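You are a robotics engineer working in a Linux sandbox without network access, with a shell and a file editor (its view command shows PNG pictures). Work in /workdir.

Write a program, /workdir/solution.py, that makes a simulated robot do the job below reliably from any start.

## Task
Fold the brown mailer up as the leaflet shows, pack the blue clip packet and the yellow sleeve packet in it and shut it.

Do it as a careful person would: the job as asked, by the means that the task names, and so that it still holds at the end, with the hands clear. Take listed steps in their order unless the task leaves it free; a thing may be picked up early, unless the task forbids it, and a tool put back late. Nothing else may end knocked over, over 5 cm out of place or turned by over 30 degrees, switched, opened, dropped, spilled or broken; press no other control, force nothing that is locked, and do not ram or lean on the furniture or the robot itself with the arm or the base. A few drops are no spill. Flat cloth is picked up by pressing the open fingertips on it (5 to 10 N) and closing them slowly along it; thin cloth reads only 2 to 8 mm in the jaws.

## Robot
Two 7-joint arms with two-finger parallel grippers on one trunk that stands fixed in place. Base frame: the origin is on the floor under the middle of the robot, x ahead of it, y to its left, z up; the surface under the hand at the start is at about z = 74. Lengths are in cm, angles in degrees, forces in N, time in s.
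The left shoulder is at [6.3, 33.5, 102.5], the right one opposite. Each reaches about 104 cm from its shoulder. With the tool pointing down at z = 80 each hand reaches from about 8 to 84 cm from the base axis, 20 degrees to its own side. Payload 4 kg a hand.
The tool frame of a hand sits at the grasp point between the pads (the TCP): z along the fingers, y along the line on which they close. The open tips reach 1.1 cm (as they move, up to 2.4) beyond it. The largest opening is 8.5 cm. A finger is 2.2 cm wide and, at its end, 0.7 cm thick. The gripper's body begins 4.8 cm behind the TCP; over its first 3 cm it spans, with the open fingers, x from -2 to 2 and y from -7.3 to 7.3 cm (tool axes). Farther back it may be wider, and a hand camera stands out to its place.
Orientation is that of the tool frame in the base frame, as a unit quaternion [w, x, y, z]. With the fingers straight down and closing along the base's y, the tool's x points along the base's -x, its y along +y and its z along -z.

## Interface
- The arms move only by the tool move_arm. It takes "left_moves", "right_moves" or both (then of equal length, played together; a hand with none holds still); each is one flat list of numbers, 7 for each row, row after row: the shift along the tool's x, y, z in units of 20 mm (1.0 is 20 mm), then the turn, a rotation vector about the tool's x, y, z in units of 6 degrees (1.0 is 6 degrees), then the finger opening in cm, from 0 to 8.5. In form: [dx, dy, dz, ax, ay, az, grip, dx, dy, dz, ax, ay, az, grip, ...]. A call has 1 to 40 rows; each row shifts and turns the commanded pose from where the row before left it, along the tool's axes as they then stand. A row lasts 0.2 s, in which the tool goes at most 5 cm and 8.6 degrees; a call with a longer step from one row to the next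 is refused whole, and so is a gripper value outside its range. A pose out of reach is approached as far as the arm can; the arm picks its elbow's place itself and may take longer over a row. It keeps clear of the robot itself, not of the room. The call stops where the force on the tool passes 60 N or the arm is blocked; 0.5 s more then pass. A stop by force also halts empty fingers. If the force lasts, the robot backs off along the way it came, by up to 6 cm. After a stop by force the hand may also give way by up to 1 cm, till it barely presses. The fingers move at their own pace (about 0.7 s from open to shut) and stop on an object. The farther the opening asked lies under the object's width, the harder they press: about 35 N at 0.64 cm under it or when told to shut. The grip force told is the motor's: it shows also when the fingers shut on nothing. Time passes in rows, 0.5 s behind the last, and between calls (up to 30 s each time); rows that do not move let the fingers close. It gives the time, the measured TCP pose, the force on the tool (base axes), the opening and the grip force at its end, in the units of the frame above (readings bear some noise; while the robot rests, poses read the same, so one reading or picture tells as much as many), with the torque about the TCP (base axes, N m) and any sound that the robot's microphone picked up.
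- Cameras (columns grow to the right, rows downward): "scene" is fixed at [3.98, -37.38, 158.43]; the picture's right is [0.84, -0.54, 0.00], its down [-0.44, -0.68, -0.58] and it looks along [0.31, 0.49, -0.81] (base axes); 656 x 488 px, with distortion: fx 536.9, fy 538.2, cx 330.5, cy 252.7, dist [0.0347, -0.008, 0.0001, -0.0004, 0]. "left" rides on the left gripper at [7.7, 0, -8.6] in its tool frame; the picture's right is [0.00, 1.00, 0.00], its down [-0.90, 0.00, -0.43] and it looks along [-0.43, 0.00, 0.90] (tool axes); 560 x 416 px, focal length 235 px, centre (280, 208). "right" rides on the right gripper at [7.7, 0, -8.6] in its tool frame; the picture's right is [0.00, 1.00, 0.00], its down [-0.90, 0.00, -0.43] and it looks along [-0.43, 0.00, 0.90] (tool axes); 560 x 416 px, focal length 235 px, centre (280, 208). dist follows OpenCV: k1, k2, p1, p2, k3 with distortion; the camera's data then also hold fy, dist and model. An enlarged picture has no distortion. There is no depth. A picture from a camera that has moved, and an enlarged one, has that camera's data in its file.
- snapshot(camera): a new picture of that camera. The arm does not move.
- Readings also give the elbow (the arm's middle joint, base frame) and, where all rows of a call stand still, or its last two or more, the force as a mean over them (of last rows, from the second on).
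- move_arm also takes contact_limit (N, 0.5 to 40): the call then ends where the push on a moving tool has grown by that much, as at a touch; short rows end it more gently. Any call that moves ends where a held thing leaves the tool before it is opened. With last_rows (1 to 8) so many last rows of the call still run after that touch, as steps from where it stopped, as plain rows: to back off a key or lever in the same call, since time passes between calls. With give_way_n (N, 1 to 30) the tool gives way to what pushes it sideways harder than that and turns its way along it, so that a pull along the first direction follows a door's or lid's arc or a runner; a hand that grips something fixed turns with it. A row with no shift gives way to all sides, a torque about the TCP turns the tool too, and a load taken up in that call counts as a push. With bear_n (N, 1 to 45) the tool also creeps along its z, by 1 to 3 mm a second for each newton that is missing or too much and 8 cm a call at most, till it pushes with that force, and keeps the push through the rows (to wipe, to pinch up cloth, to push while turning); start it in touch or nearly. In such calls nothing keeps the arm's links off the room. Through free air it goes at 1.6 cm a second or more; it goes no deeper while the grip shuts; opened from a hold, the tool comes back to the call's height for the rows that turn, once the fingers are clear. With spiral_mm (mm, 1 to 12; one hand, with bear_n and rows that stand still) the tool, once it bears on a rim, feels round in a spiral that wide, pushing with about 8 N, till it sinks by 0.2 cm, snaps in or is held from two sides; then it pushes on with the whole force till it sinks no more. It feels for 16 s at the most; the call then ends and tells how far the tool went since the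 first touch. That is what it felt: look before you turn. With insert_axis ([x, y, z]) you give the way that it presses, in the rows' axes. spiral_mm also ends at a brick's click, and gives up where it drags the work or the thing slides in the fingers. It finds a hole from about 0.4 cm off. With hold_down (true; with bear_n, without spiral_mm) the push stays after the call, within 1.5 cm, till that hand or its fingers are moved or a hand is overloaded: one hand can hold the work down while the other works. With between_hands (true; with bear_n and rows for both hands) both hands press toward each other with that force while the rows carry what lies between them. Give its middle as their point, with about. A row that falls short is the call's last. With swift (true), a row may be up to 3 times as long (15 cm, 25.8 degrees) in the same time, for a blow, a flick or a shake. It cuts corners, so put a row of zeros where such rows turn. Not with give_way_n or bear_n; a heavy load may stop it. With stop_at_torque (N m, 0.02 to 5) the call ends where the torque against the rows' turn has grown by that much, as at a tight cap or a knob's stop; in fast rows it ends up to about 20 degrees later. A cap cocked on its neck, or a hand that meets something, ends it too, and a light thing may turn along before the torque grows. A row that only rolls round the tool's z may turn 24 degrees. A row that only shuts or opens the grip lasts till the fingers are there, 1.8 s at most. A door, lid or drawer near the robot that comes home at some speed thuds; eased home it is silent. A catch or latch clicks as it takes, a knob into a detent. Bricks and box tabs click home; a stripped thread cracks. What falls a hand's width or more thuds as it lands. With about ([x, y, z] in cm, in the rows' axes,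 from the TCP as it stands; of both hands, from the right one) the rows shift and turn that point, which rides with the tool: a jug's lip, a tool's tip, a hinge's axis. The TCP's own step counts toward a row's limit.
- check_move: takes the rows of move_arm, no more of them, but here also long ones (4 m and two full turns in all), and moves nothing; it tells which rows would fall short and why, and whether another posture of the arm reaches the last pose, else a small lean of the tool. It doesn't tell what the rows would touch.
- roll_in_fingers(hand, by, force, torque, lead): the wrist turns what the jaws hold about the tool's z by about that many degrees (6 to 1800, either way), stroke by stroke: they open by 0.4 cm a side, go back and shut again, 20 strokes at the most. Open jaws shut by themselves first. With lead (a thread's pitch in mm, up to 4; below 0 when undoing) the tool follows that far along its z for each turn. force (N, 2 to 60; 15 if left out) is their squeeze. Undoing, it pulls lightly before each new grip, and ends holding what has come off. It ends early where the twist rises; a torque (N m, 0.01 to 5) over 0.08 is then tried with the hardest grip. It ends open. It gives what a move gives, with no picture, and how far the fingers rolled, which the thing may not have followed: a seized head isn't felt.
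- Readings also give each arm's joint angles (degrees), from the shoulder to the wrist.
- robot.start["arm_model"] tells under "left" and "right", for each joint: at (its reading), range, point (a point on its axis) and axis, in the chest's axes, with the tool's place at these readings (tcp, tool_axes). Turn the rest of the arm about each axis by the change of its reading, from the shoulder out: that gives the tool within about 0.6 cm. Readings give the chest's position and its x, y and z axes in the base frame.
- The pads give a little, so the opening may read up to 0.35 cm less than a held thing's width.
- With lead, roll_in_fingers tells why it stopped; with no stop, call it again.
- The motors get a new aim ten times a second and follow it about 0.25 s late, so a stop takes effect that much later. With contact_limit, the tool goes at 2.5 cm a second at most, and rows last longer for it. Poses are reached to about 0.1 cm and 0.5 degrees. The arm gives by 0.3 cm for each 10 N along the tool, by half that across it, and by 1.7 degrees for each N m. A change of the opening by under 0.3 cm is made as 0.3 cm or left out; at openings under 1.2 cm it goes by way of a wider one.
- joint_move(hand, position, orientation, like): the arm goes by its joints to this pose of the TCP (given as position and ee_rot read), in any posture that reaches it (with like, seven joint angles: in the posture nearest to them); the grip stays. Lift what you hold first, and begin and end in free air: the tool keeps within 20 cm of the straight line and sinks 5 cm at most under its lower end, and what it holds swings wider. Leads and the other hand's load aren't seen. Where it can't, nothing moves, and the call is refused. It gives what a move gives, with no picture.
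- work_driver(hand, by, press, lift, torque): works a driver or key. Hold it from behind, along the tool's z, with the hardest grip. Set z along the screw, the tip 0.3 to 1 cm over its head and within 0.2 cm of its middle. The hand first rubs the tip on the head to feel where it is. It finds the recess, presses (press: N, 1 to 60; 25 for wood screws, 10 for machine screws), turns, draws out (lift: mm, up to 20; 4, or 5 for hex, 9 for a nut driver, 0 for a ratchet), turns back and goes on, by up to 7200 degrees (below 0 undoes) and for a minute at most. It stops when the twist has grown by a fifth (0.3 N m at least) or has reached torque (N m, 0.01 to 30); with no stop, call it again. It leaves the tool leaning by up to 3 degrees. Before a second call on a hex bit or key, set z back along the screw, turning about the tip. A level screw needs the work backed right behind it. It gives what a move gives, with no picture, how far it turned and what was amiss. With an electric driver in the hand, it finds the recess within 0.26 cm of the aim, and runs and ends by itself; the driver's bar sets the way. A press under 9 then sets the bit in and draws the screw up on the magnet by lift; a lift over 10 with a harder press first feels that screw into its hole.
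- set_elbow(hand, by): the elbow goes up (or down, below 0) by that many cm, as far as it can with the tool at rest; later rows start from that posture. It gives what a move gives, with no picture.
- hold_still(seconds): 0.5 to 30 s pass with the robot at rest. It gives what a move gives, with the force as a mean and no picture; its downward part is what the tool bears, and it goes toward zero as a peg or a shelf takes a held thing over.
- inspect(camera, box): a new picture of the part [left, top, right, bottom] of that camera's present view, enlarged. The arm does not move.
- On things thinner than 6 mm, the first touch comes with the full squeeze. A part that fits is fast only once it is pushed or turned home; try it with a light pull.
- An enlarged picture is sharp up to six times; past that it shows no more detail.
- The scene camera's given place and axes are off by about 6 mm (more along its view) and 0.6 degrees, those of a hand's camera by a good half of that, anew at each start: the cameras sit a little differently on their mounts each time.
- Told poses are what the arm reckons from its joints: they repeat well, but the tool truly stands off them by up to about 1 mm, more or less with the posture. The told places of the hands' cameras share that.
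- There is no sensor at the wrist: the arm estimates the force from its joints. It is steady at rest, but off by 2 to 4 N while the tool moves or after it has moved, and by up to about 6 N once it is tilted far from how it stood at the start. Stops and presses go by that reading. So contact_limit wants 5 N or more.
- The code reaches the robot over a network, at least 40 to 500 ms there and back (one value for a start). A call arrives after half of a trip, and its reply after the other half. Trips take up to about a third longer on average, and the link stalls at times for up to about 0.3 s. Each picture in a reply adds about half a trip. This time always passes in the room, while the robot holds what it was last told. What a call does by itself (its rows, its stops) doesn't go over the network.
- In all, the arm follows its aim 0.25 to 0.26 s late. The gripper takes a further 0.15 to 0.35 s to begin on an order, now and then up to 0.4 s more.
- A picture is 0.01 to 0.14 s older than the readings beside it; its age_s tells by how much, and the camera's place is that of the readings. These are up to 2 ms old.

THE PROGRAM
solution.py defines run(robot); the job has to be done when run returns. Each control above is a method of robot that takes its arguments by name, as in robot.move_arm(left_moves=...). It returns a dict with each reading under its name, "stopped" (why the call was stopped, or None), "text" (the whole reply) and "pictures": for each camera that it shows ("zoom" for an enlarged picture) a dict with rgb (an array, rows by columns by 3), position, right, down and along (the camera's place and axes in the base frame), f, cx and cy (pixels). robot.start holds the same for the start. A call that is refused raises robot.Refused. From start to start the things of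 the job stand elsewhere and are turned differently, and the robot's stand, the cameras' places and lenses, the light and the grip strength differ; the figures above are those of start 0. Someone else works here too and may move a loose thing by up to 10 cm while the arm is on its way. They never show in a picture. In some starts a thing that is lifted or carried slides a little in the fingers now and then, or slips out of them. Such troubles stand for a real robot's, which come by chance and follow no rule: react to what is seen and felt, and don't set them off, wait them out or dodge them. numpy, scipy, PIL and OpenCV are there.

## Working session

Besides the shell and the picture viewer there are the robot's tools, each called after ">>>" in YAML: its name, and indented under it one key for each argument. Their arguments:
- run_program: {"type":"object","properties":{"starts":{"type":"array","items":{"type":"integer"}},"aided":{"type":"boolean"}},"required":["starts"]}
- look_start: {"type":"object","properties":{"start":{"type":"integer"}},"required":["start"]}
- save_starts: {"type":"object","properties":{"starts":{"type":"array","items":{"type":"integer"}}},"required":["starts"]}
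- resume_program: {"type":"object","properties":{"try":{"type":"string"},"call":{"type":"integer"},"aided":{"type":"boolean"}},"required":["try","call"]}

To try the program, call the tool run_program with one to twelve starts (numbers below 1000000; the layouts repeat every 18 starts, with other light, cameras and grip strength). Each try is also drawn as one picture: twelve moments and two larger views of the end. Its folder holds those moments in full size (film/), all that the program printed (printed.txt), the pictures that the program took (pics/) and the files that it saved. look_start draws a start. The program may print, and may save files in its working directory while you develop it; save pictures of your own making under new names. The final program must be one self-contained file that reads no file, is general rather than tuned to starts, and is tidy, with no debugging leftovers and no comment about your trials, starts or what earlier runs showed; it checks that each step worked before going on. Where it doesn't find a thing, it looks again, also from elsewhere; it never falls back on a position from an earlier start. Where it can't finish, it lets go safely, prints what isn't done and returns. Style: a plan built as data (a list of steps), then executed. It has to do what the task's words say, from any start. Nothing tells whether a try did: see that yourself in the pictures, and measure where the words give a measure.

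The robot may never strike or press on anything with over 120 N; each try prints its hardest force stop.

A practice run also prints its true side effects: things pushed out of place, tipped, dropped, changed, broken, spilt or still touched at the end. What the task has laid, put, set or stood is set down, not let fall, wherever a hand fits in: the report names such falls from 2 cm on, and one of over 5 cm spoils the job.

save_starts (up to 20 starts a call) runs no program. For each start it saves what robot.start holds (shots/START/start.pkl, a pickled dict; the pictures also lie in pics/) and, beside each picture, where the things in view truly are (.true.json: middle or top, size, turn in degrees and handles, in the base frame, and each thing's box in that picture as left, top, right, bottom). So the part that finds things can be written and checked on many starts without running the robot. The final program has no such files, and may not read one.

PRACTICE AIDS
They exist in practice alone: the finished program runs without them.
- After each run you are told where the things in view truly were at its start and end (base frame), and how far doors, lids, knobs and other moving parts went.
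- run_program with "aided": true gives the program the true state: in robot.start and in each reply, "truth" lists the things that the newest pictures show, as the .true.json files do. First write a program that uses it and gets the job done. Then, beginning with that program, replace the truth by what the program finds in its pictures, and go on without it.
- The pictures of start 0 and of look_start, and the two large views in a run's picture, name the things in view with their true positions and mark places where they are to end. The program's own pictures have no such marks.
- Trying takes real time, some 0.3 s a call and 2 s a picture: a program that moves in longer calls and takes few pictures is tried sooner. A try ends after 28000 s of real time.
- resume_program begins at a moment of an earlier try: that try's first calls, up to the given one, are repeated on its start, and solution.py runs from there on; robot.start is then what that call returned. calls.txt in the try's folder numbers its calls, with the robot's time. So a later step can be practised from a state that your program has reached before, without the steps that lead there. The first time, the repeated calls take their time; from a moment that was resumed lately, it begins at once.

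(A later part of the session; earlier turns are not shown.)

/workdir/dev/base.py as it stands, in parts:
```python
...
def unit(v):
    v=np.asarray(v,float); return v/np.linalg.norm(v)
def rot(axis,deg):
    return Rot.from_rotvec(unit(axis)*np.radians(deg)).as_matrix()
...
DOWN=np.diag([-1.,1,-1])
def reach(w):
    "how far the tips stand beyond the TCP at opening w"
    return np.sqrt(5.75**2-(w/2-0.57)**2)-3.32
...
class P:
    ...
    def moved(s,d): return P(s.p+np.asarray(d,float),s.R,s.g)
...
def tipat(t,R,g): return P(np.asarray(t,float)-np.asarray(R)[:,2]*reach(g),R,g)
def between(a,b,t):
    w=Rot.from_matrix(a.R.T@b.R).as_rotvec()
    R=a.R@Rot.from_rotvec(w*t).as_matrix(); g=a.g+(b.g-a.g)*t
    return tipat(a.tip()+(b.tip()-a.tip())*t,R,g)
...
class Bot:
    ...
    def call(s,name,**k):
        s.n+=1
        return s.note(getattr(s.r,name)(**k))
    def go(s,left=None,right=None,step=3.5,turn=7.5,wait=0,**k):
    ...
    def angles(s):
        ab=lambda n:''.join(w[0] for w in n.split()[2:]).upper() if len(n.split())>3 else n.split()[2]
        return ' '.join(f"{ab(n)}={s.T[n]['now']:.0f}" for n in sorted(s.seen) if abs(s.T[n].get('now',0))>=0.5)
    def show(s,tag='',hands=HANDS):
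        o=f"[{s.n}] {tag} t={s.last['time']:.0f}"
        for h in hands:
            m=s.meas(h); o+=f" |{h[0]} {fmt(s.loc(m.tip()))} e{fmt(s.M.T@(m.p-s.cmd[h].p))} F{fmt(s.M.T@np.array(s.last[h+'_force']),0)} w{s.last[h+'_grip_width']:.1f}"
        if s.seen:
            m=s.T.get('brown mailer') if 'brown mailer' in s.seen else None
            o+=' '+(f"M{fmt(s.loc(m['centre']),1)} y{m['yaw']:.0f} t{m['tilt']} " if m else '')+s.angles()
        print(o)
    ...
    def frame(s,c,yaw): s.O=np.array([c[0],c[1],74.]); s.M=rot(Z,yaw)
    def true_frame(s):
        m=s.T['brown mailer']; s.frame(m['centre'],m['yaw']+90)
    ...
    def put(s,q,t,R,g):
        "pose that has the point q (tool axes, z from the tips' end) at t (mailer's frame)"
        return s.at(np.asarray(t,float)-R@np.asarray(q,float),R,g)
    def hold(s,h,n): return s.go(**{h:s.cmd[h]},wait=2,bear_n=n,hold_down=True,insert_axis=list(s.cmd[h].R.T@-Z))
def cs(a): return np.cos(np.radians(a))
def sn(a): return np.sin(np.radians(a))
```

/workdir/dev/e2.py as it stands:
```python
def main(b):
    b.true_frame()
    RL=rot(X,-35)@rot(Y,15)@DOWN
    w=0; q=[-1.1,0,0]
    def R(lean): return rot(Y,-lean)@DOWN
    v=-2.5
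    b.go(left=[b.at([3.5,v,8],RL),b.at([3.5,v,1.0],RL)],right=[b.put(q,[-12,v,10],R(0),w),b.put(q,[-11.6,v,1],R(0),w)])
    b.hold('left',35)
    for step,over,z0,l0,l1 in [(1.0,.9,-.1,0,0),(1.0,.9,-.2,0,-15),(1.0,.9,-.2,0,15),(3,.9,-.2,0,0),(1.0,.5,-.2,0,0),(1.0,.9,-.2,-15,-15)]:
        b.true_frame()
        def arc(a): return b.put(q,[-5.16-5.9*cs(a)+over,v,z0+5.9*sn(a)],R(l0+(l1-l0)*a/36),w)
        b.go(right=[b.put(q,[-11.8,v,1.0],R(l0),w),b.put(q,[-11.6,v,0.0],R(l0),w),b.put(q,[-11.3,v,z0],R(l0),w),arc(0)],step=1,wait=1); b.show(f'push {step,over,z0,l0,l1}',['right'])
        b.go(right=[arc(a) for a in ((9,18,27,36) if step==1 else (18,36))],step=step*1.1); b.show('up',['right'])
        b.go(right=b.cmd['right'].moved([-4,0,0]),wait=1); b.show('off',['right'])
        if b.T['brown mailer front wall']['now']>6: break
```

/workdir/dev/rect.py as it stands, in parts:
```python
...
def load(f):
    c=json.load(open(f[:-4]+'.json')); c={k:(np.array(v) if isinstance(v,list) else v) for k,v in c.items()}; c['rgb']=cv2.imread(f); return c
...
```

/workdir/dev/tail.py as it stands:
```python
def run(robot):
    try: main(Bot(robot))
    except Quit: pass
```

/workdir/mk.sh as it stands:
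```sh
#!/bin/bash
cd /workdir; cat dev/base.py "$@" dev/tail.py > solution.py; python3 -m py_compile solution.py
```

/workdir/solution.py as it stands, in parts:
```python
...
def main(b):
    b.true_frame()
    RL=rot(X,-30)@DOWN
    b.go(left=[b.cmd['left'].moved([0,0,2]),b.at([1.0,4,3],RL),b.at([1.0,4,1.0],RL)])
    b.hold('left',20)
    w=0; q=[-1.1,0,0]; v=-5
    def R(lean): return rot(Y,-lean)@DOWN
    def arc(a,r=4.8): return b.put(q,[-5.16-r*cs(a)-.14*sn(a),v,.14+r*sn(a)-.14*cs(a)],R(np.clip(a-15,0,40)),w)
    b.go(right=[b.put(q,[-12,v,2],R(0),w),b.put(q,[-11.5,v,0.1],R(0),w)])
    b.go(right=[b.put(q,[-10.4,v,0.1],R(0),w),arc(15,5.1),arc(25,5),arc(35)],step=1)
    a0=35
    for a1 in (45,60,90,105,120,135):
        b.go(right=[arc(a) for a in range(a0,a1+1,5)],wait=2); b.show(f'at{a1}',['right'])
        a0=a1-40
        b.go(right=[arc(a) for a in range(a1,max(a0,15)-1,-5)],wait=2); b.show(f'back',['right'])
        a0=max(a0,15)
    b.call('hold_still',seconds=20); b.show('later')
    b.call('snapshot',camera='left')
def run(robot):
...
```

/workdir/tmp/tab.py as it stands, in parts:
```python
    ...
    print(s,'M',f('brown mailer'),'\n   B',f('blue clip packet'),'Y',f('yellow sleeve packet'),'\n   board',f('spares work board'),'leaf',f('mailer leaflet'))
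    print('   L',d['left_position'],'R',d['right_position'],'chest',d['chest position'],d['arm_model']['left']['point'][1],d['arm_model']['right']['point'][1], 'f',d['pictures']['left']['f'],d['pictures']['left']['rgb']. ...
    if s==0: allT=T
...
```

View /workdir/tmp/m.png

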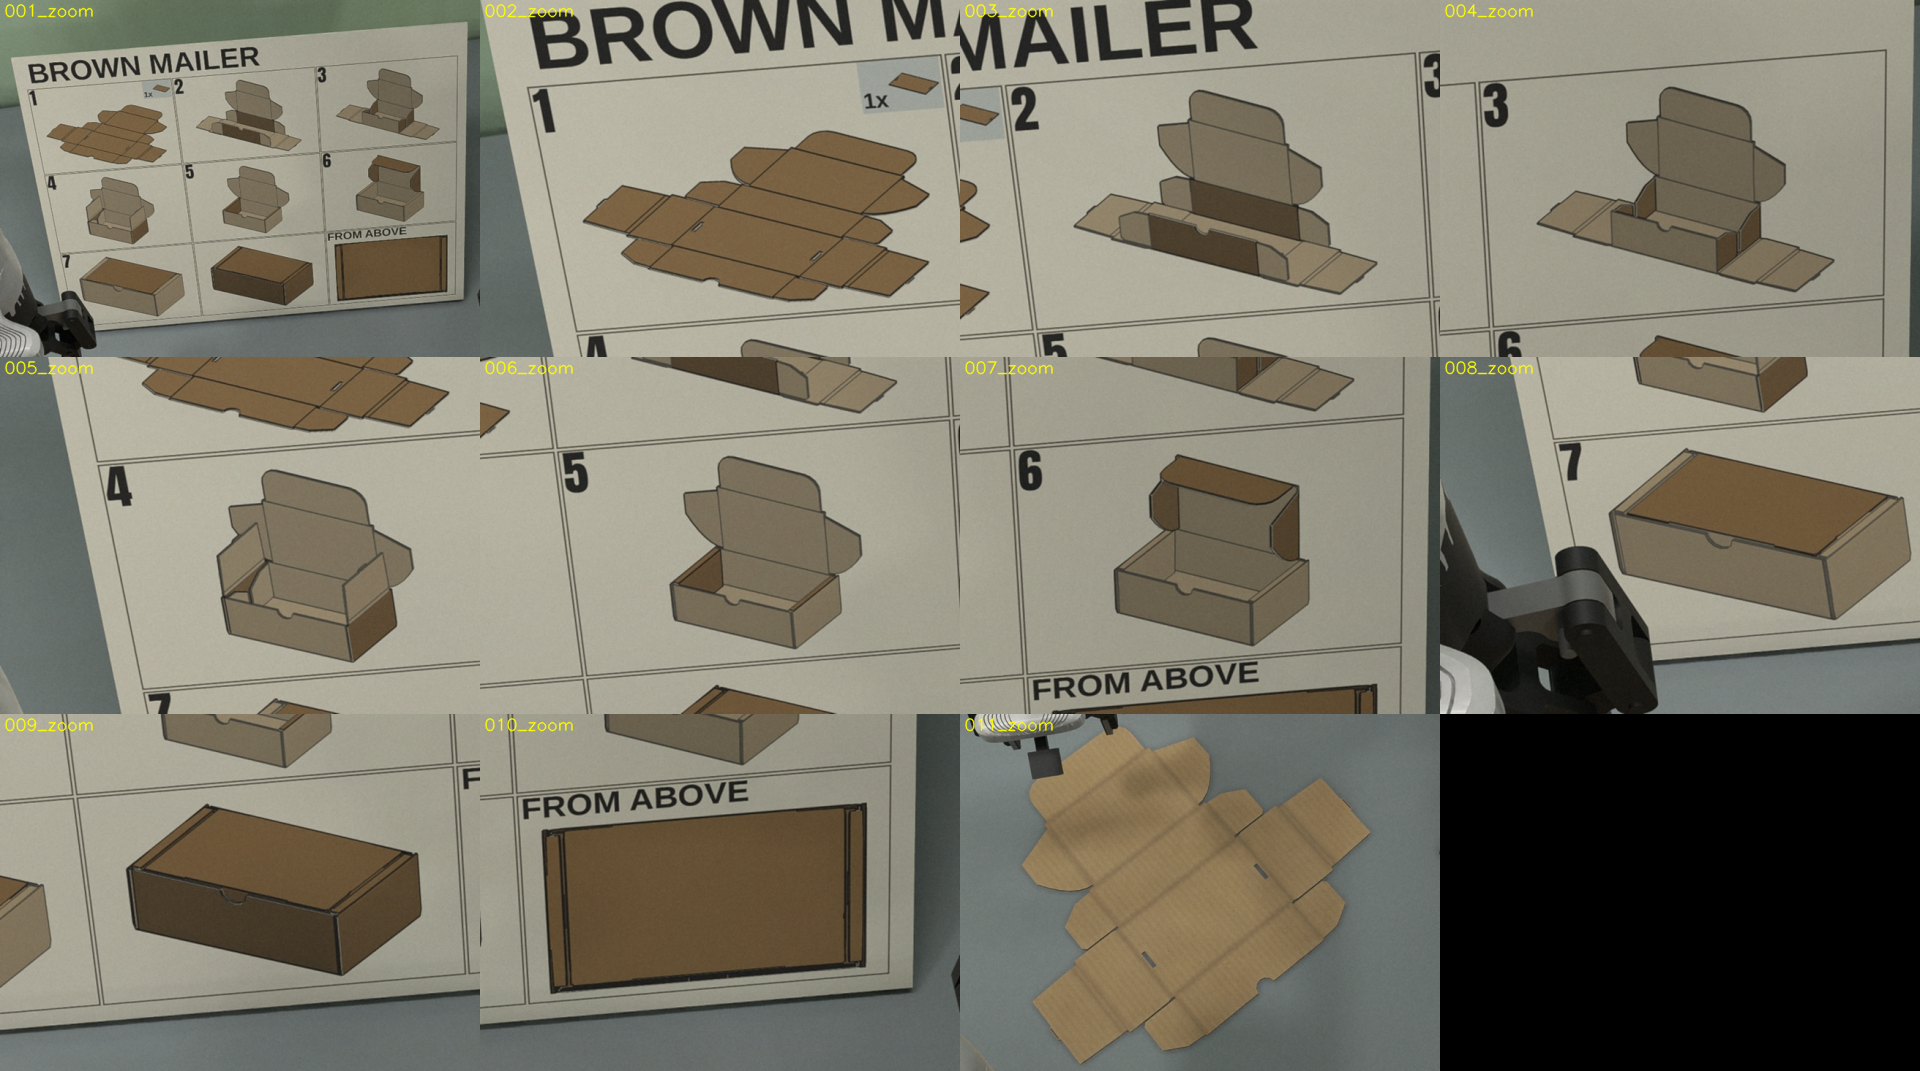

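```bash
cd /workdir && cat > dev/model.py <<'E'
# --- card model (mailer frame: u toward the lid, v left, z up; hinges at mid thickness)
HALF=0.14
def _panels():
    def sym(half): return half+[(u,-v) for u,v in half[::-1]]
    notch=[(-11.05+1.05*cs(a),1.05*sn(a)) for a in (90,60,30,5)]
    corner=[(23.95+2.3*sn(a),4.9+2.3*cs(a)) for a in (0,22,45,68,90)]
    out={'base':(None,None,None,sym([(-5.16,8.83),(5.16,8.83)])),
         'front':('base',(-5.16,0),Y,sym([(-5.16,8.5),(-11.05,8.5)]+notch)),
         'back':('base',(5.16,0),-Y,sym([(5.16,8.5),(11.06,8.5)])),
         'lid':('back',(11.06,0),-Y,sym([(11.06,7.7),(21.02,7.7)])),
         'flap':('lid',(21.02,0),-Y,sym([(21.02,7.2)]+corner))}
    ear=[(5.46,8.48),(5.46,12.85),(5.85,13.22),(9.2,13.22),(10.65,10.75),(10.85,8.48)]
    wing=[(11.4,7.7),(11.55,8.6),(12,9.6),(12.85,10.6),(14,11.6),(15.5,12.62),(18.65,12.62),(20.35,7.7)]
    for s,n in ((1,'L'),(-1,'R')):
        def part(parent,v,pts): return parent,(0,s*v),s*X,[(a,s*b) for a,b in pts]
        def both(half): return half+[(-u,v) for u,v in half[::-1]]
        out['fear'+n]=part('front',8.48,[(-u,v) for u,v in ear])
        out['bear'+n]=part('back',8.48,ear)
        out['wing'+n]=part('lid',7.7,wing)
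        out['outer'+n]=part('base',8.83,both([(5.28,8.83),(5.28,14.74)]))
        out['top'+n]=part('outer'+n,14.74,both([(4.87,14.74),(4.87,15.41)]))
        out['inner'+n]=part('top'+n,15.41,both([(4.85,15.41),(4.58,21.12),(.95,21.12),(.8,21.42)]))
    return out
PANELS=_panels()
def placed(angles):
    "each panel's rotation and shift from the flat blank"
    out={}
    for n,(parent,at,axis,_) in PANELS.items():
        if parent is None: out[n]=(np.eye(3),np.zeros(3)); continue
        R,t=out[parent]; h=np.array([*at,HALF]); F=rot(axis,angles.get(n,0))
        out[n]=(R@F,R@(h-F@h)+t)
    return out
def on(panel,angles,u,v,z=HALF):
    R,t=placed(angles)[panel]; return R@np.array([u,v,z])+t
def aim(back,cam):
    "tool orientation from the direction tip-to-wrist and the side that the camera is on"
    z=-unit(back); x=unit(np.asarray(cam,float)-z*(z@cam)); return np.column_stack([x,np.cross(z,x),z])
def lean(az,tilt): return np.array([sn(tilt)*cs(az),sn(tilt)*sn(az),cs(tilt)])
E
cat > dev/off.py <<'E'
# offline helpers: gripper shape, clearances, drawing, IK
import os,sys
_d=os.path.dirname(os.path.abspath(__file__))
exec(open(_d+'/base.py').read()); exec(open(_d+'/model.py').read())
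from scipy.spatial import ConvexHull
from scipy.optimize import least_squares, minimize
def prism(yz,x): return np.array([(a,y,z) for y,z in yz for a in (-x,x)])
def cyl(r,z0,z1): return np.array([(r*cs(a),r*sn(a),z) for a in range(0,360,30) for z in (z0,z1)])
def gparts(g):
    e=reach(g); h=g/2; o={}; k=6+1.3*g/8.5
    for s,n in((1,'+'),(-1,'-')):
        m=np.array([1,s,1])
        o['pad'+n]=prism([(h,e),(h+.7,e),(h+.7,e-3.75),(h,e-3.75)],1.1)*m
        o['fol'+n]=prism([(h+.1,e-3.75),(h+1.0,e-3.2),(h+3,e-4.7),(h+3,e-5.7),(h+.1,e-5.2)],1.35)*m
        o['spr'+n]=prism([(h+.15,e-4.1),(h+1.3,e-4.1),(1.9,-8.3),(.7,-8.3)],1.95)*m
        o['knu'+n]=prism([(h+2,e-5),(h+3,e-5),(k,-6.5-g/4),(k,-8.5-g/4),(3,-9.5)],1.35)*m
    o['palm']=np.vstack([prism([(3,-6.6),(-3,-6.6)],1.9),cyl(3.9,-8.5,-14)]); o['wrist']=cyl(4.6,-14,-34)
    o['cam']=np.array([(x,y,z) for x in(6.2,9.4) for y in(-1.7,1.7) for z in(-8,-12)]); o['vis']=np.array([(x,y,z) for x in(3,8) for y in(-4.5,4.5) for z in(-14,-18)])
    return o
def hand(p): return {n:v@p.R.T+p.p for n,v in gparts(p.g).items()}
def card(angles,R0=np.eye(3),t0=np.zeros(3)):
    o={}
    for n,(R,t) in placed(angles).items():
        o[n]=(np.array([(u,v,z) for u,v in PANELS[n][3] for z in(0,.28)])@R.T+t)@R0.T+t0
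    return o
_D=np.random.RandomState(0).randn(600,3); _D/=np.linalg.norm(_D,axis=1)[:,None]
def sep(A,B):
    "signed distance of two convex point sets"
    s=(A@_D.T).min(0)-(B@_D.T).max(0)
    if s.max()>4: return s.max()
    H=ConvexHull((A[:,None]-B[None]).reshape(-1,3)); d=H.equations[:,3].max()
    return max(d,s.max())
def clear(A,B,lim=1.0):
    o=[(sep(a,b),n,m) for n,a in A.items() for m,b in B.items()]
    return ' '.join(f'{n}/{m}:{d:.1f}' for d,n,m in sorted(o)[:5] if d<lim)
def low(A): return min((a[:,2].min(),n) for n,a in A.items())
def draw(groups,az,el,c=(0,0,6),s=9,W=420,H=340,txt=''):
    d=np.array([cs(el)*cs(az),cs(el)*sn(az),sn(el)]); r=np.array([-sn(az),cs(az),0]); up=np.cross(d,r)
    im=np.full((H,W,3),225,np.uint8); zb=np.full((H,W),-1e9); yy,xx=np.mgrid[:H,:W]
    for G,col in groups:
        for A in G.values():
            Hh=ConvexHull(A); Q=np.c_[W/2+s*(A-c)@r,H/2-s*(A-c)@up]
            for f,eq in zip(Hh.simplices,Hh.equations):
                n=eq[:3]
                if n@d<1e-3: continue
                m=np.zeros((H,W),np.uint8); cv2.fillConvexPoly(m,np.int32(Q[f]*16),1,8,4); m=m>0
                z=-(eq[3]+n@c+(xx[m]-W/2)/s*(n@r)-(yy[m]-H/2)/s*(n@up))/(n@d); z=np.minimum(z,((A[f]-c)@d).max())
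                k=z>zb[m]; m[m]=k; zb[m]=z[k]; im[m]=np.array(col)*(.6+.4*n@unit([-.4,.3,.85]))
    cv2.putText(im,txt,(4,14),0,.45,(0,0,200)); return im
CARD,LC,RC=(90,150,200),(220,140,90),(110,200,110)
_S=pickle.load(open(_d+'/../shots/10/start.pkl','rb'))
def fk(h,q):
    m=_S['arm_model'][h]; R=np.eye(3); t=np.zeros(3); pts=[]
    for i in range(7):
        p=np.array(m['point'][i]); F=rot(m['axis'][i],q[i]-m['at'][i]); pts.append(R@p+t); t=t+R@(p-F@p); R=R@F
    c=np.array(_S['chest position'])
    return R@m['tcp']+t+c,R@np.array(m['tool_axes']).T,np.array(pts)+c
STD={'left':[-25,25,-55,85,20,80,150],'right':[-10,30,-46,80,22,78,142]}
def ik(h,p,q0):
    lim=np.array(_S['arm_model'][h]['range'])+[3,-3]; q0=np.clip(q0,lim[:,0]+.1,lim[:,1]-.1)
    def f(q):
        a,R,_=fk(h,q); return np.r_[a-p.p,np.degrees(Rot.from_matrix(R@p.R.T).as_rotvec())/3,(q-q0)*.002]
    r=least_squares(f,q0,bounds=lim.T,max_nfev=40); return r.x,np.linalg.norm(r.fun[:6])
E
cat > tmp/lay.py <<'E'
import json,glob,numpy as np
for i in range(18):
    T={}
    for f in glob.glob(f'/workdir/shots/{i}/pics/*.true.json'):
        for t in json.load(open(f))['things']: T[t['name']]=t
    def rect(t):
        a=np.radians(t['yaw']); R=np.array([[np.cos(a),-np.sin(a)],[np.sin(a),np.cos(a)]])
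        return np.array([t['centre'][:2]+R@(np.array(s)*t['size'][:2])/2 for s in((1,1),(1,-1),(-1,-1),(-1,1))])
    m=T['brown mailer']; o=f"{i:2d} M {m['centre'][0]:.0f},{m['centre'][1]:.0f} yaw {m['yaw']+90:.0f}"
    for n in ('spares work board','mailer leaflet'):
        if n in T:
            r=rect(T[n]); o+=f" | {n[:6]} x {r[:,0].min():.0f}..{r[:,0].max():.0f} y {r[:,1].min():.0f}..{r[:,1].max():.0f} yaw {T[n]['yaw']:.0f}"
    print(o,[n for n in T if not n.startswith(('brown','spares','mailer','blue','yellow'))])
E
python3 tmp/lay.py
```

```text
 0 M 30,20 yaw 11 | spares x 24..50 y -33..-6 yaw 140 | mailer x 62..85 y -11..32 yaw -95 []
 1 M 39,21 yaw -10 | spares x 40..66 y -32..-9 yaw 65 []
 2 M 39,18 yaw -27 | spares x 40..64 y -34..-8 yaw 154 []
 3 M 32,15 yaw 30 | spares x 28..49 y -34..-8 yaw 18 []
 4 M 40,23 yaw 36 | spares x 40..58 y -34..-10 yaw 6 []
 5 M 38,7 yaw 29 | spares x 34..58 y -45..-18 yaw 32 []
 6 M 41,18 yaw 22 | spares x 40..62 y -27..-1 yaw -158 []
 7 M 59,17 yaw -28 | spares x 53..77 y -32..-6 yaw -30 []
 8 M 41,21 yaw 30 | spares x 34..60 y -33..-7 yaw -131 []
 9 M 38,26 yaw 2 | spares x 34..60 y -26..-5 yaw 107 []
10 M 39,19 yaw -1 | spares x 28..54 y -26..-5 yaw -109 []
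11 M 47,21 yaw -3 | spares x 40..67 y -20..4 yaw -61 []
12 M 36,19 yaw 6 | spares x 36..63 y -36..-11 yaw -54 | mailer x 61..88 y -1..44 yaw -79 []
13 M 46,17 yaw 20 | spares x 29..56 y -33..-9 yaw -123 []
14 M 48,9 yaw -20 | spares x 43..70 y -37..-12 yaw 59 []
15 M 37,17 yaw 32 | spares x 39..59 y -33..-8 yaw 165 | mailer x 65..88 y -6..37 yaw -95 []
16 M 39,23 yaw -24 | spares x 24..46 y -23..-7 yaw 93 | mailer x 67..89 y -14..29 yaw -94 []
17 M 32,18 yaw -29 | spares x 33..58 y -31..-12 yaw 78 | mailer x 64..85 y -24..19 yaw -93 []
```

```bash
cd /workdir && cat > tmp/t1.py <<'E'
exec(open('/workdir/dev/off.py').read().replace("os.path.dirname(os.path.abspath(__file__))","'/workdir/dev'"))
O=np.array([39,20,74.])
def track(h,poses,q=None):
    q=np.array(STD[h],float) if q is None else q; a,R,_=fk(h,q); cur=P(a,R,0)
    for tag,t,back,cam in poses:
        p=tipat(O+t,aim(np.array(back,float),np.array(cam,float)),0); worst=0
        for k in np.linspace(0,1,9)[1:]:
            q,e=ik(h,between(cur,p,k),q); worst=max(worst,e)
        cur=p; print(h,tag,q.round(0),'err %.1f worst %.1f'%(e,worst),'elbow',fk(h,q)[2][3].round(0))
    print()
track('right',[('front',[-11,0,0],[0,0,1],[-1,0,0]),('yaw90',[0,-20,10],[0,0,1],[0,-1,0]),('under',[11,-4,6],[.3,-.93,.25],[0,0,1]),('over',[2,-3,4],[.5,-.6,.62],[.5,0,1])])
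track('right',[('front',[-11,0,0],[0,0,1],[-1,0,0]),('yaw-90',[0,-20,10],[0,0,1],[0,1,0]),('yaw-180',[0,-20,10],[0,0,1],[1,0,0]),('under',[11,-4,6],[.3,-.93,.25],[1,0,1]),('under',[11,-4,6],[.3,-.93,.25],[0,0,1]),('over',[2,-3,4],[.5,-.6,.62],[1,0,0])])
track('left',[('hold',[1,4,0],[0,.5,.87],[-1,0,0]),('hold2',[-2.5,0,0],[-.25,.2,.95],[-1,0,0]),('yaw',[-2.5,0,0],[0,0,1],[0,-1,0]),('yaw',[-2.5,0,0],[0,0,1],[1,0,0]),('yaw',[-2.5,15,0],[0,0,1],[0,1,0])])
E
python3 tmp/t1.py
```

```text
right front [ 51.  58. -33.  77.  34.  55.  89.] err 0.0 worst 0.0 elbow [ 29.  -6. 125.]
right yaw90 [  5.  64. -84.  96.  65.  82. 172.] err 0.0 worst 0.0 elbow [ 44. -31. 121.]
right under [-11. 100. -77.  74.  11.  42.  96.] err 0.0 worst 0.0 elbow [ 47. -42.  96.]
right over [  6.  79. -59.  70.   8.  54.  61.] err 0.0 worst 0.0 elbow [ 47. -30. 111.]

right front [ 51.  58. -33.  77.  34.  55.  89.] err 0.0 worst 0.0 elbow [ 29.  -6. 125.]
right yaw-90 [ 35.  34. -15.  97.  11.  50.  36.] err 0.0 worst 0.0 elbow [ 25. -20. 137.]
right yaw-180 [ 51.  33.  10.  98.  -7.  50. -39.] err 0.0 worst 0.0 elbow [ 21. -15. 138.]
right under [-10.  95. -69.  74.  -4.  42.  60.] err 0.0 worst 0.0 elbow [ 47. -41.  99.]
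right under [-11. 101. -78.  74.  13.  42.  96.] err 0.0 worst 0.0 elbow [ 46. -42.  95.]
right over [ 13.  70. -38.  71. -19.  55.  -6.] err 0.0 worst 0.0 elbow [ 45. -25. 117.]

left hold [-46.  55. -48. 124.  26.  20. 166.] err 0.0 worst 0.0 elbow [ 29.  58. 127.]
left hold2 [  4.  35. -16. 142.  -9. -10. 172.] err 1.3 worst 1.3 elbow [ 30.  32. 137.]
left yaw [ 49.  38.  35. 129. -50.  28. 118.] err 0.0 worst 0.9 elbow [ 24.  14. 135.]
left yaw [ 61.  46.  56. 130. -65.  41.  42.] err 0.0 worst 0.0 elbow [ 21.   7. 131.]
left yaw [ 42.  53.  70. 134. -73.  52. -10.] err 0.0 worst 0.0 elbow [ 32.  11. 127.]
```

```bash
cd /workdir && sed -i "s#^_d=.*#_d='/workdir/dev'#" dev/off.py && cat >> dev/off.py <<'E'
def pose(t,back,cam,g=0,q=(0,0,0)):
    R=aim(np.array(back,float),np.array(cam,float)); return tipat(np.array(t,float)-R@np.array(q,float),R,g)
def scene(tag,ang,L=None,R=None,tilt=0,views=((90,5),(200,35)),c=(0,0,7),s=9):
    R0=rot(Y,-tilt); h=np.array([-5.16,0,0]); C=card(ang,R0,h-R0@h); G=[(C,CARD)]; print(tag)
    for p,col,n in((L,LC,'L'),(R,RC,'R')):
        if p is not None:
            A=hand(p); G.append((A,col)); print('  ',n,clear(A,C),'| low %.1f %s'%low(A))
    if L is not None and R is not None: print('   LR',clear(hand(L),hand(R),4))
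    return [draw(G,az,el,c=np.array(c),s=s,txt=tag) for az,el in views]
def sheet(ims,cols=4):
    while len(ims)%cols: ims.append(ims[0]*0)
    cv2.imwrite('/workdir/tmp/m.png',np.vstack([np.hstack(ims[i:i+cols]) for i in range(0,len(ims),cols)]))
def track(h,poses,O=(36,22),yaw=12,q=None):
    q=np.array(STD[h],float) if q is None else np.array(q,float); a,R,_=fk(h,q); cur=P(a,R,0); M=rot(Z,yaw)
    for p in poses:
        p=P(np.array([*O,74])+M@p.p,M@p.R,p.g); worst=0
        for k in np.linspace(0,1,9)[1:]:
            q,e=ik(h,between(cur,p,k),q); worst=max(worst,e)
        cur=p; j=fk(h,q)[2]; print('  ',h,q.round(0),'err %.1f/%.1f'%(e,worst),'elbow',j[3].round(0),'wrist',j[5].round(0))
E
cat > tmp/t1.py <<'E'
exec(open('/workdir/dev/off.py').read())
U=pose([8.3,4,7.3],[.62,.77,.12],[1,0,-.4]); PED=pose([-9,0,.3],lean(200,20),[-1,0,0])
H=pose([-2.3,2,.28],lean(215,25),[-1,0,0])
def wall(th,r=4.6,v=3.5): return on('back',{'back':th},5.16+r,v,-.6)
O1=pose(wall(90),[.6,.7,.4],[1,0,0]); O2=pose(wall(132),[.5,.6,.62],[1,0,0])
ims=scene('pedal',{'front':38},U,PED,tilt=38)+scene('flat',{'front':38,'back':75,'lid':8},U,H)+scene('90',{'front':38,'back':90},O1,H)+scene('132',{'front':38,'back':132,'lid':-38},O2,H)
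sheet(ims)
track('left',[pose([1,4,0],lean(90,30),[-1,0,0]),pose([5,15,12],Z,[0,-1,0]),pose([10,15,12],lean(50,40),[1,-1,0]),U,O1,O2])
track('right',[PED,H])
E
python3 tmp/t1.py
```

```text
pedal
   L  | low 1.3 vis
   R pad-/front:-0.4 pad+/front:-0.3 | low -0.1 pad-
   LR 
flat
   L pad-/lid:0.3 pad+/lid:0.4 | low 1.3 vis
   R pad-/base:-0.5 pad+/base:-0.4 | low -0.3 pad-
   LR 
90
   L pad+/back:-0.3 pad-/back:-0.3 pad+/lid:0.1 pad-/lid:0.7 | low 2.7 knu-
   R pad-/base:-0.5 pad+/base:-0.4 | low -0.3 pad-
   LR 
132
   L pad-/back:-0.2 pad+/back:0.2 pad+/lid:0.3 pad-/lid:0.3 | low 3.2 pad-
   R pad-/base:-0.5 pad+/base:-0.4 | low -0.3 pad-
   LR pad+/spr+:3.8
   left [-50.  51. -43. 137.  24.   5. 163.] err 0.0/0.0 elbow [ 26.  58. 129.] wrist [ 33.  42. 103.]
   left [-18.  16. -12. 123.   5.  41.  81.] err 0.0/0.0 elbow [ 17.  37. 143.] wrist [ 38.  38. 119.]
   left [-31.  45.  -6.  87. -18.  82.  66.] err 0.0/0.0 elbow [ 31.  49. 132.] wrist [ 53.  58. 112.]
   left [-28.  77.  -5.  71. -37. 106.  36.] err 0.0/0.0 elbow [ 42.  53. 112.] wrist [58. 57. 85.]
   left [-26.  66.  -6.  85. -32.  88.  50.] err 0.0/0.0 elbow [ 40.  50. 119.] wrist [56. 54. 92.]
   left [-21.  54.  -1. 102. -33.  71.  45.] err 0.0/0.0 elbow [ 37.  46. 127.] wrist [50. 49. 99.]
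   right [ 63.  49. -20.  98.  59.  34.  65.] err 0.0/0.0 elbow [ 21.  -5. 130.] wrist [ 18.  14. 106.]
   right [ 58.  50. -17.  96.  65.  23.  64.] err 0.0/0.0 elbow [ 23.  -6. 130.] wrist [ 24.  13. 105.]
```

View /workdir/tmp/m.png

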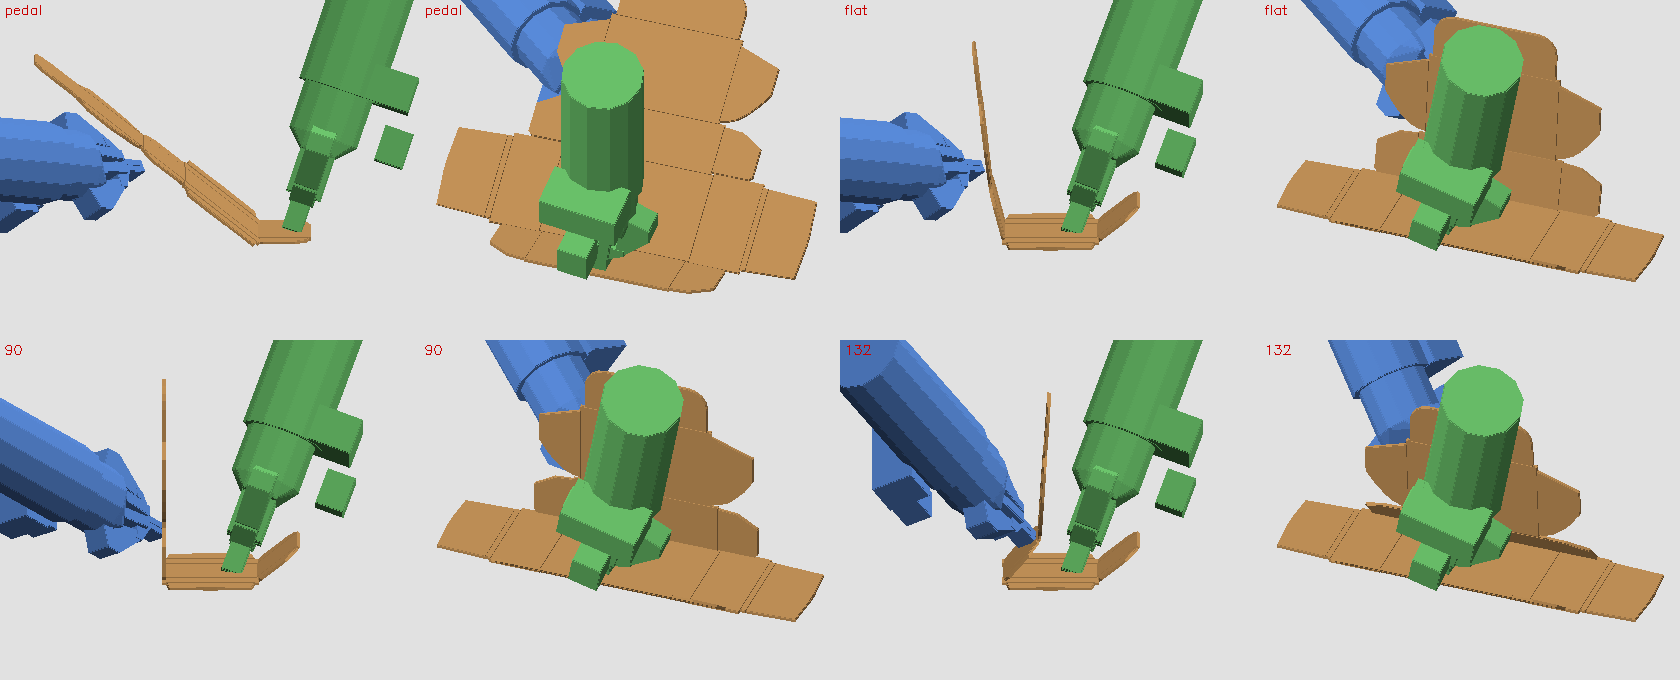

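```bash
cd /workdir
cat > mk.sh <<'E'
#!/bin/bash
cd /workdir; cat dev/base.py dev/model.py dev/prim.py "$@" dev/tail.py > solution.py; python3 -m py_compile solution.py
E
cat > dev/prim.py <<'E'
CORN=np.array([(x,y,0) for x in(-1.1,1.1) for y in(-.7,.7)])
def touch(b,p,n,R,gap=0):
    "shut fingertips over the point p of a face whose normal is n"
    n=unit(n); return b.at(np.asarray(p,float)+n*(gap+(-(CORN@R.T)@n).max()),R,0)
def face(b,panel,ang,u,v,R,gap=0):
    "shut fingertips on the outer face of a panel"
    F,t=placed(ang)[panel]; return touch(b,F@np.array([u,v,0])+t,-F[:,2],R,gap)
def refresh(b):
    if 'brown mailer' not in b.seen or b.T['brown mailer']['tilt']>1: print('  no frame'); return
    m=b.T['brown mailer']; y=(m['yaw']+90+90)%180-90; b.frame(m['centre'],y)
def holdat(b,h,u,v,R,N=30,up=8):
    b.go(**{h:[touch(b,[u,v,.28],Z,R,up),touch(b,[u,v,.28],Z,R,.3)]}); b.hold(h,N)
def lift(b,h,d=8): b.go(**{h:b.cmd[h].moved([0,0,d])})
E
cat > dev/e4.py <<'E'
def poke_front(b,v=-2.5,co=.6):
    q=[-1.1,0,0]
    def arc(a,r=5.0): return b.put(q,[-5.16-r*cs(a),v,-.2+5.9*sn(a)],rot(Y,2+co*a)@DOWN,0)
    b.go(right=[b.put(q,[-12,v,3],DOWN,0),b.put(q,[-11.8,v,-.2],rot(Y,2)@DOWN,0)])
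    b.go(right=[arc(0,5.9),arc(0)],step=.5); b.show('poked',['right'])
    b.go(right=[arc(a) for a in (6,12,18,24,30,38)],step=1,wait=1); b.show('up',['right'])
    b.go(right=b.put(q,[-13,v,4],DOWN,0)); b.show('rest',['right'])
def fold_front(b,a0,a1,v=-4):
    q=[-1.1,0,0]
    def R(l): return rot(Y,-l)@DOWN
    def arc(a,r=4.8): return b.put(q,[-5.16-r*cs(a)-.14*sn(a),v,.14+r*sn(a)-.14*cs(a)],R(np.clip(a-15,0,40)),0)
    if a0<20:
        b.go(right=[b.put(q,[-12,v,2],R(0),0),b.put(q,[-11.5,v,0.1],R(0),0)])
        b.go(right=[b.put(q,[-10.4,v,0.1],R(0),0),arc(15,5.1),arc(25,5),arc(35)],step=1); a0=35
    else: b.go(right=[arc(a0-15).moved(b.M@[-2,0,6]),arc(a0-15).moved(b.M@[-2,0,0])])
    b.go(right=[arc(a) for a in list(range(a0,a1,8))+[a1]],wait=2); b.show(f'at{a1}',['right'])
    b.go(right=[arc(a1-25),arc(a1-45),arc(a1-45).moved(b.M@[-2.5,0,0]),arc(a1-45).moved(b.M@[-2.5,0,7])]); b.show('front',['right'])
def main(b):
    b.true_frame()
    holdat(b,'left',1,4,aim(lean(90,30),-X),35)
    poke_front(b); refresh(b)
    fold_front(b,10,72); refresh(b)
    fa=b.T['brown mailer front wall']['now']
    RP=aim(lean(200,15),-X)
    def ped(a,gap=0): return touch(b,on('front',{'front':a},-9.2,-1,.28),Z,RP,gap)
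    b.go(left=[b.cmd['left'].moved([0,0,6]),b.at([3,22,16],aim(Z,-Y))],right=[b.cmd['right'],ped(fa,6)])
    b.go(right=[ped(fa,.5)]+[ped(a) for a in np.linspace(fa,0,5)]+[ped(0,-.15)],step=1,wait=1); b.show('pedal',['right'])
    RU=aim([.6,.77,.2],[1,0,-.2])
    b.go(left=[b.at([9,20,11],aim(lean(60,40),[1,-1,0])),b.at([10,18,7.5],RU),b.at([10,4,7.5],RU),b.at([8.3,4,8],RU)],wait=1); b.show('under')
    b.call('snapshot',camera='scene')
    RH=aim(lean(235,12),-X)
    def base(a,gap=0): return touch(b,[-5.16+2.8*cs(a)-.28*sn(a),1.5,2.8*sn(a)+.28*cs(a)],[-sn(a),0,cs(a)],RH,gap)
    b.go(right=[ped(0,4),base(35,2.5)],step=2); b.show('off pedal')
    b.go(right=[base(a) for a in (35,25,15,8,0)]+[base(0,-.3)],step=.7); b.hold('right',35); b.show('flat'); refresh(b)
    def O(th):
        k=np.clip((th-75)/57,0,1); R=aim(np.array([.6,.77,.2])*(1-k)+k*np.array([.5,.6,.62]),X)
        return face(b,'back',{'back':th},9.7,3,R)
    b.go(left=[O(t) for t in (70,80,90)],step=1.5,wait=1); b.show('90')
    b.go(left=[O(t) for t in (100,110,120)],step=1.5,wait=1); b.show('120')
    b.go(left=[O(t) for t in (128,136)],step=1.5,wait=2); b.show('136')
    b.call('snapshot',camera='scene')
    b.go(left=[O(t) for t in (115,95,75)]+[O(75).moved(b.M@[4,12,5])],wait=1); b.show('rest')
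    b.call('snapshot',camera='scene')
E
./mk.sh dev/e4.py
```

```text
(no output)
```

>>> run_program:
  starts: [10]
  aided: true

```text
start 10: the program ran to its end; ended at 34 s after 13 calls; force stops 0; side effects: mailer front is still touched; picture: runs/016_start10/film.png
truly, at the start (base frame, cm): brown mailer middle [39.0, 18.6, 74.1], turned -91.0 degrees; blue clip packet middle [45.9, -17.6, 76.2], turned -109.0 degrees; brown mailer inside top [39.4, 18.6, 74.3], turned -91.0 degrees; yellow sleeve packet middle [37.4, -14.7, 76.2], turned -109.0 degrees; brown mailer left lid wing middle [55.2, 28.3, 74.1], turned to 0.0 degrees (shut 90.0, open 0.0); brown mailer left back ear middle [47.1, 29.3, 74.1], turned to 0.0 degrees (shut 90.0, open 0.0); spares work board middle [40.7, -15.8, 74.7], turned -109.0 degrees; brown mailer left wall top middle [39.2, 33.7, 74.1], turned to -0.0 degrees (shut 90.0, open 0.0); brown mailer left inner wall middle [39.3, 36.9, 74.1], turned to -0.0 degrees (shut 90.0, open 0.0); brown mailer left outer wall middle [39.2, 30.4, 74.1], turned to -0.0 degrees (shut 90.0, open 0.0); brown mailer lid middle [55.1, 18.4, 74.1], turned to -0.0 degrees (shut 90.0, open 0.0); brown mailer back wall middle [47.2, 18.5, 74.1], turned to -0.0 degrees (shut 90.0, open 0.0); brown mailer tuck flap middle [62.7, 18.3, 74.1], turned to -0.0 degrees (shut 90.0, open 0.0); brown mailer left front ear middle [31.2, 29.5, 74.1], turned to -0.0 degrees (shut 90.0, open 0.0); brown mailer right inner wall middle [38.8, 0.4, 74.1], turned to -0.0 degrees (shut 90.0, open 0.0); brown mailer right wall top middle [38.8, 3.6, 74.1], turned to -0.0 degrees (shut 90.0, open 0.0)
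truly, at the end (base frame, cm): brown mailer middle [39.3, 18.6, 74.2], turned -90.0 degrees; blue clip packet middle [45.9, -17.6, 76.2], turned -109.0 degrees; brown mailer inside top [39.7, 18.6, 74.3], turned -90.0 degrees; yellow sleeve packet middle [37.4, -14.7, 76.2], turned -109.0 degrees; brown mailer front wall middle [31.2, 18.5, 74.2], turned to -0.0 degrees (shut 90.0, open 0.0); brown mailer right front ear middle [31.4, 7.8, 74.2], turned to 0.0 degrees (shut 90.0, open 0.0); brown mailer left front ear middle [31.3, 29.3, 74.2], turned to 0.0 degrees (shut 90.0, open 0.0); brown mailer left back ear middle [47.2, 29.4, 74.2], turned to 0.1 degrees (shut 90.0, open 0.0); brown mailer left lid wing middle [55.3, 28.5, 74.2], turned to -0.0 degrees (shut 90.0, open 0.0); brown mailer left inner wall middle [39.2, 36.9, 74.2], turned to -0.0 degrees (shut 90.0, open 0.0); brown mailer left wall top middle [39.2, 33.7, 74.2], turned to -0.0 degrees (shut 90.0, open 0.0); brown mailer right outer wall middle [39.4, 6.8, 74.2], turned to 0.2 degrees (shut 90.0, open 0.0); brown mailer left outer wall middle [39.2, 30.4, 74.2], turned to 0.6 degrees (shut 90.0, open 0.0); brown mailer right wall top middle [39.4, 3.5, 74.2], turned to -0.0 degrees (shut 90.0, open 0.0); brown mailer back wall middle [47.4, 18.6, 74.2], turned to 0.0 degrees (shut 90.0, open 0.0); brown mailer right inner wall middle [39.4, 0.3, 74.2], turned to -0.0 degrees (shut 90.0, open 0.0)
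truly, parts that move: brown mailer left lid wing turns from 90 (shut) to 0 (open) degrees: 0 at the start, 0 to 0 on the way, -0 at the end; brown mailer left back ear turns from 90 (shut) to 0 (open) degrees: 0 at the start, 0 to 0.1 on the way, 0.1 at the end; brown mailer left wall top turns from 90 (shut) to 0 (open) degrees: -0 at the start, -0 to -0 on the way, -0 at the end; brown mailer left inner wall turns from 90 (shut) to 0 (open) degrees: -0 at the start, -0 to -0 on the way, -0 at the end; brown mailer left outer wall turns from 90 (shut) to 0 (open) degrees: -0 at the start, -0 to 0.6 on the way, 0.6 at the end; brown mailer lid turns from 90 (shut) to 0 (open) degrees: -0 at the start, -0 to -0 on the way, -0 at the end; brown mailer back wall turns from 90 (shut) to 0 (open) degrees: -0 at the start, -0 to 0.1 on the way, 0 at the end; brown mailer tuck flap turns from 90 (shut) to 0 (open) degrees: -0 at the start, -0 to -0 on the way, -0 at the end
[4] poked t=9 |r (-12.05,-2.43,0.05) e(-0.76,0.07,0.21) F(-11,-2,7) w0.0 M(0.1,0.0,0.1) y-91 t0 
[5] up t=12 |r (-10.14,-2.48,3.92) e(-0.04,0.01,0.03) F(-1,-0,0) w0.0 M(0.3,0.0,0.1) y-90 t0 LOW=1
[6] rest t=13 |r (-14.03,-2.57,3.98) e(0.06,-0.06,-0.02) F(-0,1,1) w0.0 M(0.3,0.0,0.1) y-90 t0 LOW=1
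[9] at72 t=20 |r (-7.63,-4.00,4.01) e(-0.02,-0.00,0.05) F(-0,1,-0) w0.0 M(0.0,0.0,0.1) y-90 t0 LOW=1
[10] front t=23 |r (-13.04,-3.99,8.92) e(0.04,0.02,-0.04) F(-1,0,0) w0.0 M(0.0,0.0,0.1) y-90 t0 LOW=1
[12] pedal t=30 |r (-9.19,-0.94,0.58) e(0.01,0.05,0.12) F(-1,-0,4) w0.0 M(0.0,0.0,0.2) y-90 t0 LOW=1
  NOTE 13 left hand out of reach, approached as far as the arm can: row 15 (row 15: joint 6 at its end (1 is at the shoulder); short by 0.5 cm and 5.0 degrees)
[13] SHORT t=34 |l (9.73,18.34,7.11) e(1.38,14.22,-0.49) F(1,-3,1) w0.0 |r (-9.19,-0.94,0.58) e(0.01,0.05,0.12) F(-1,-0,4) w0.0 M(0.0,0.0,0.2) y-90 t0 LOW=1
{'left': [-35.5, 86.1, -42.9, 39.3, 1.5, 117.3, 28.5]}
```

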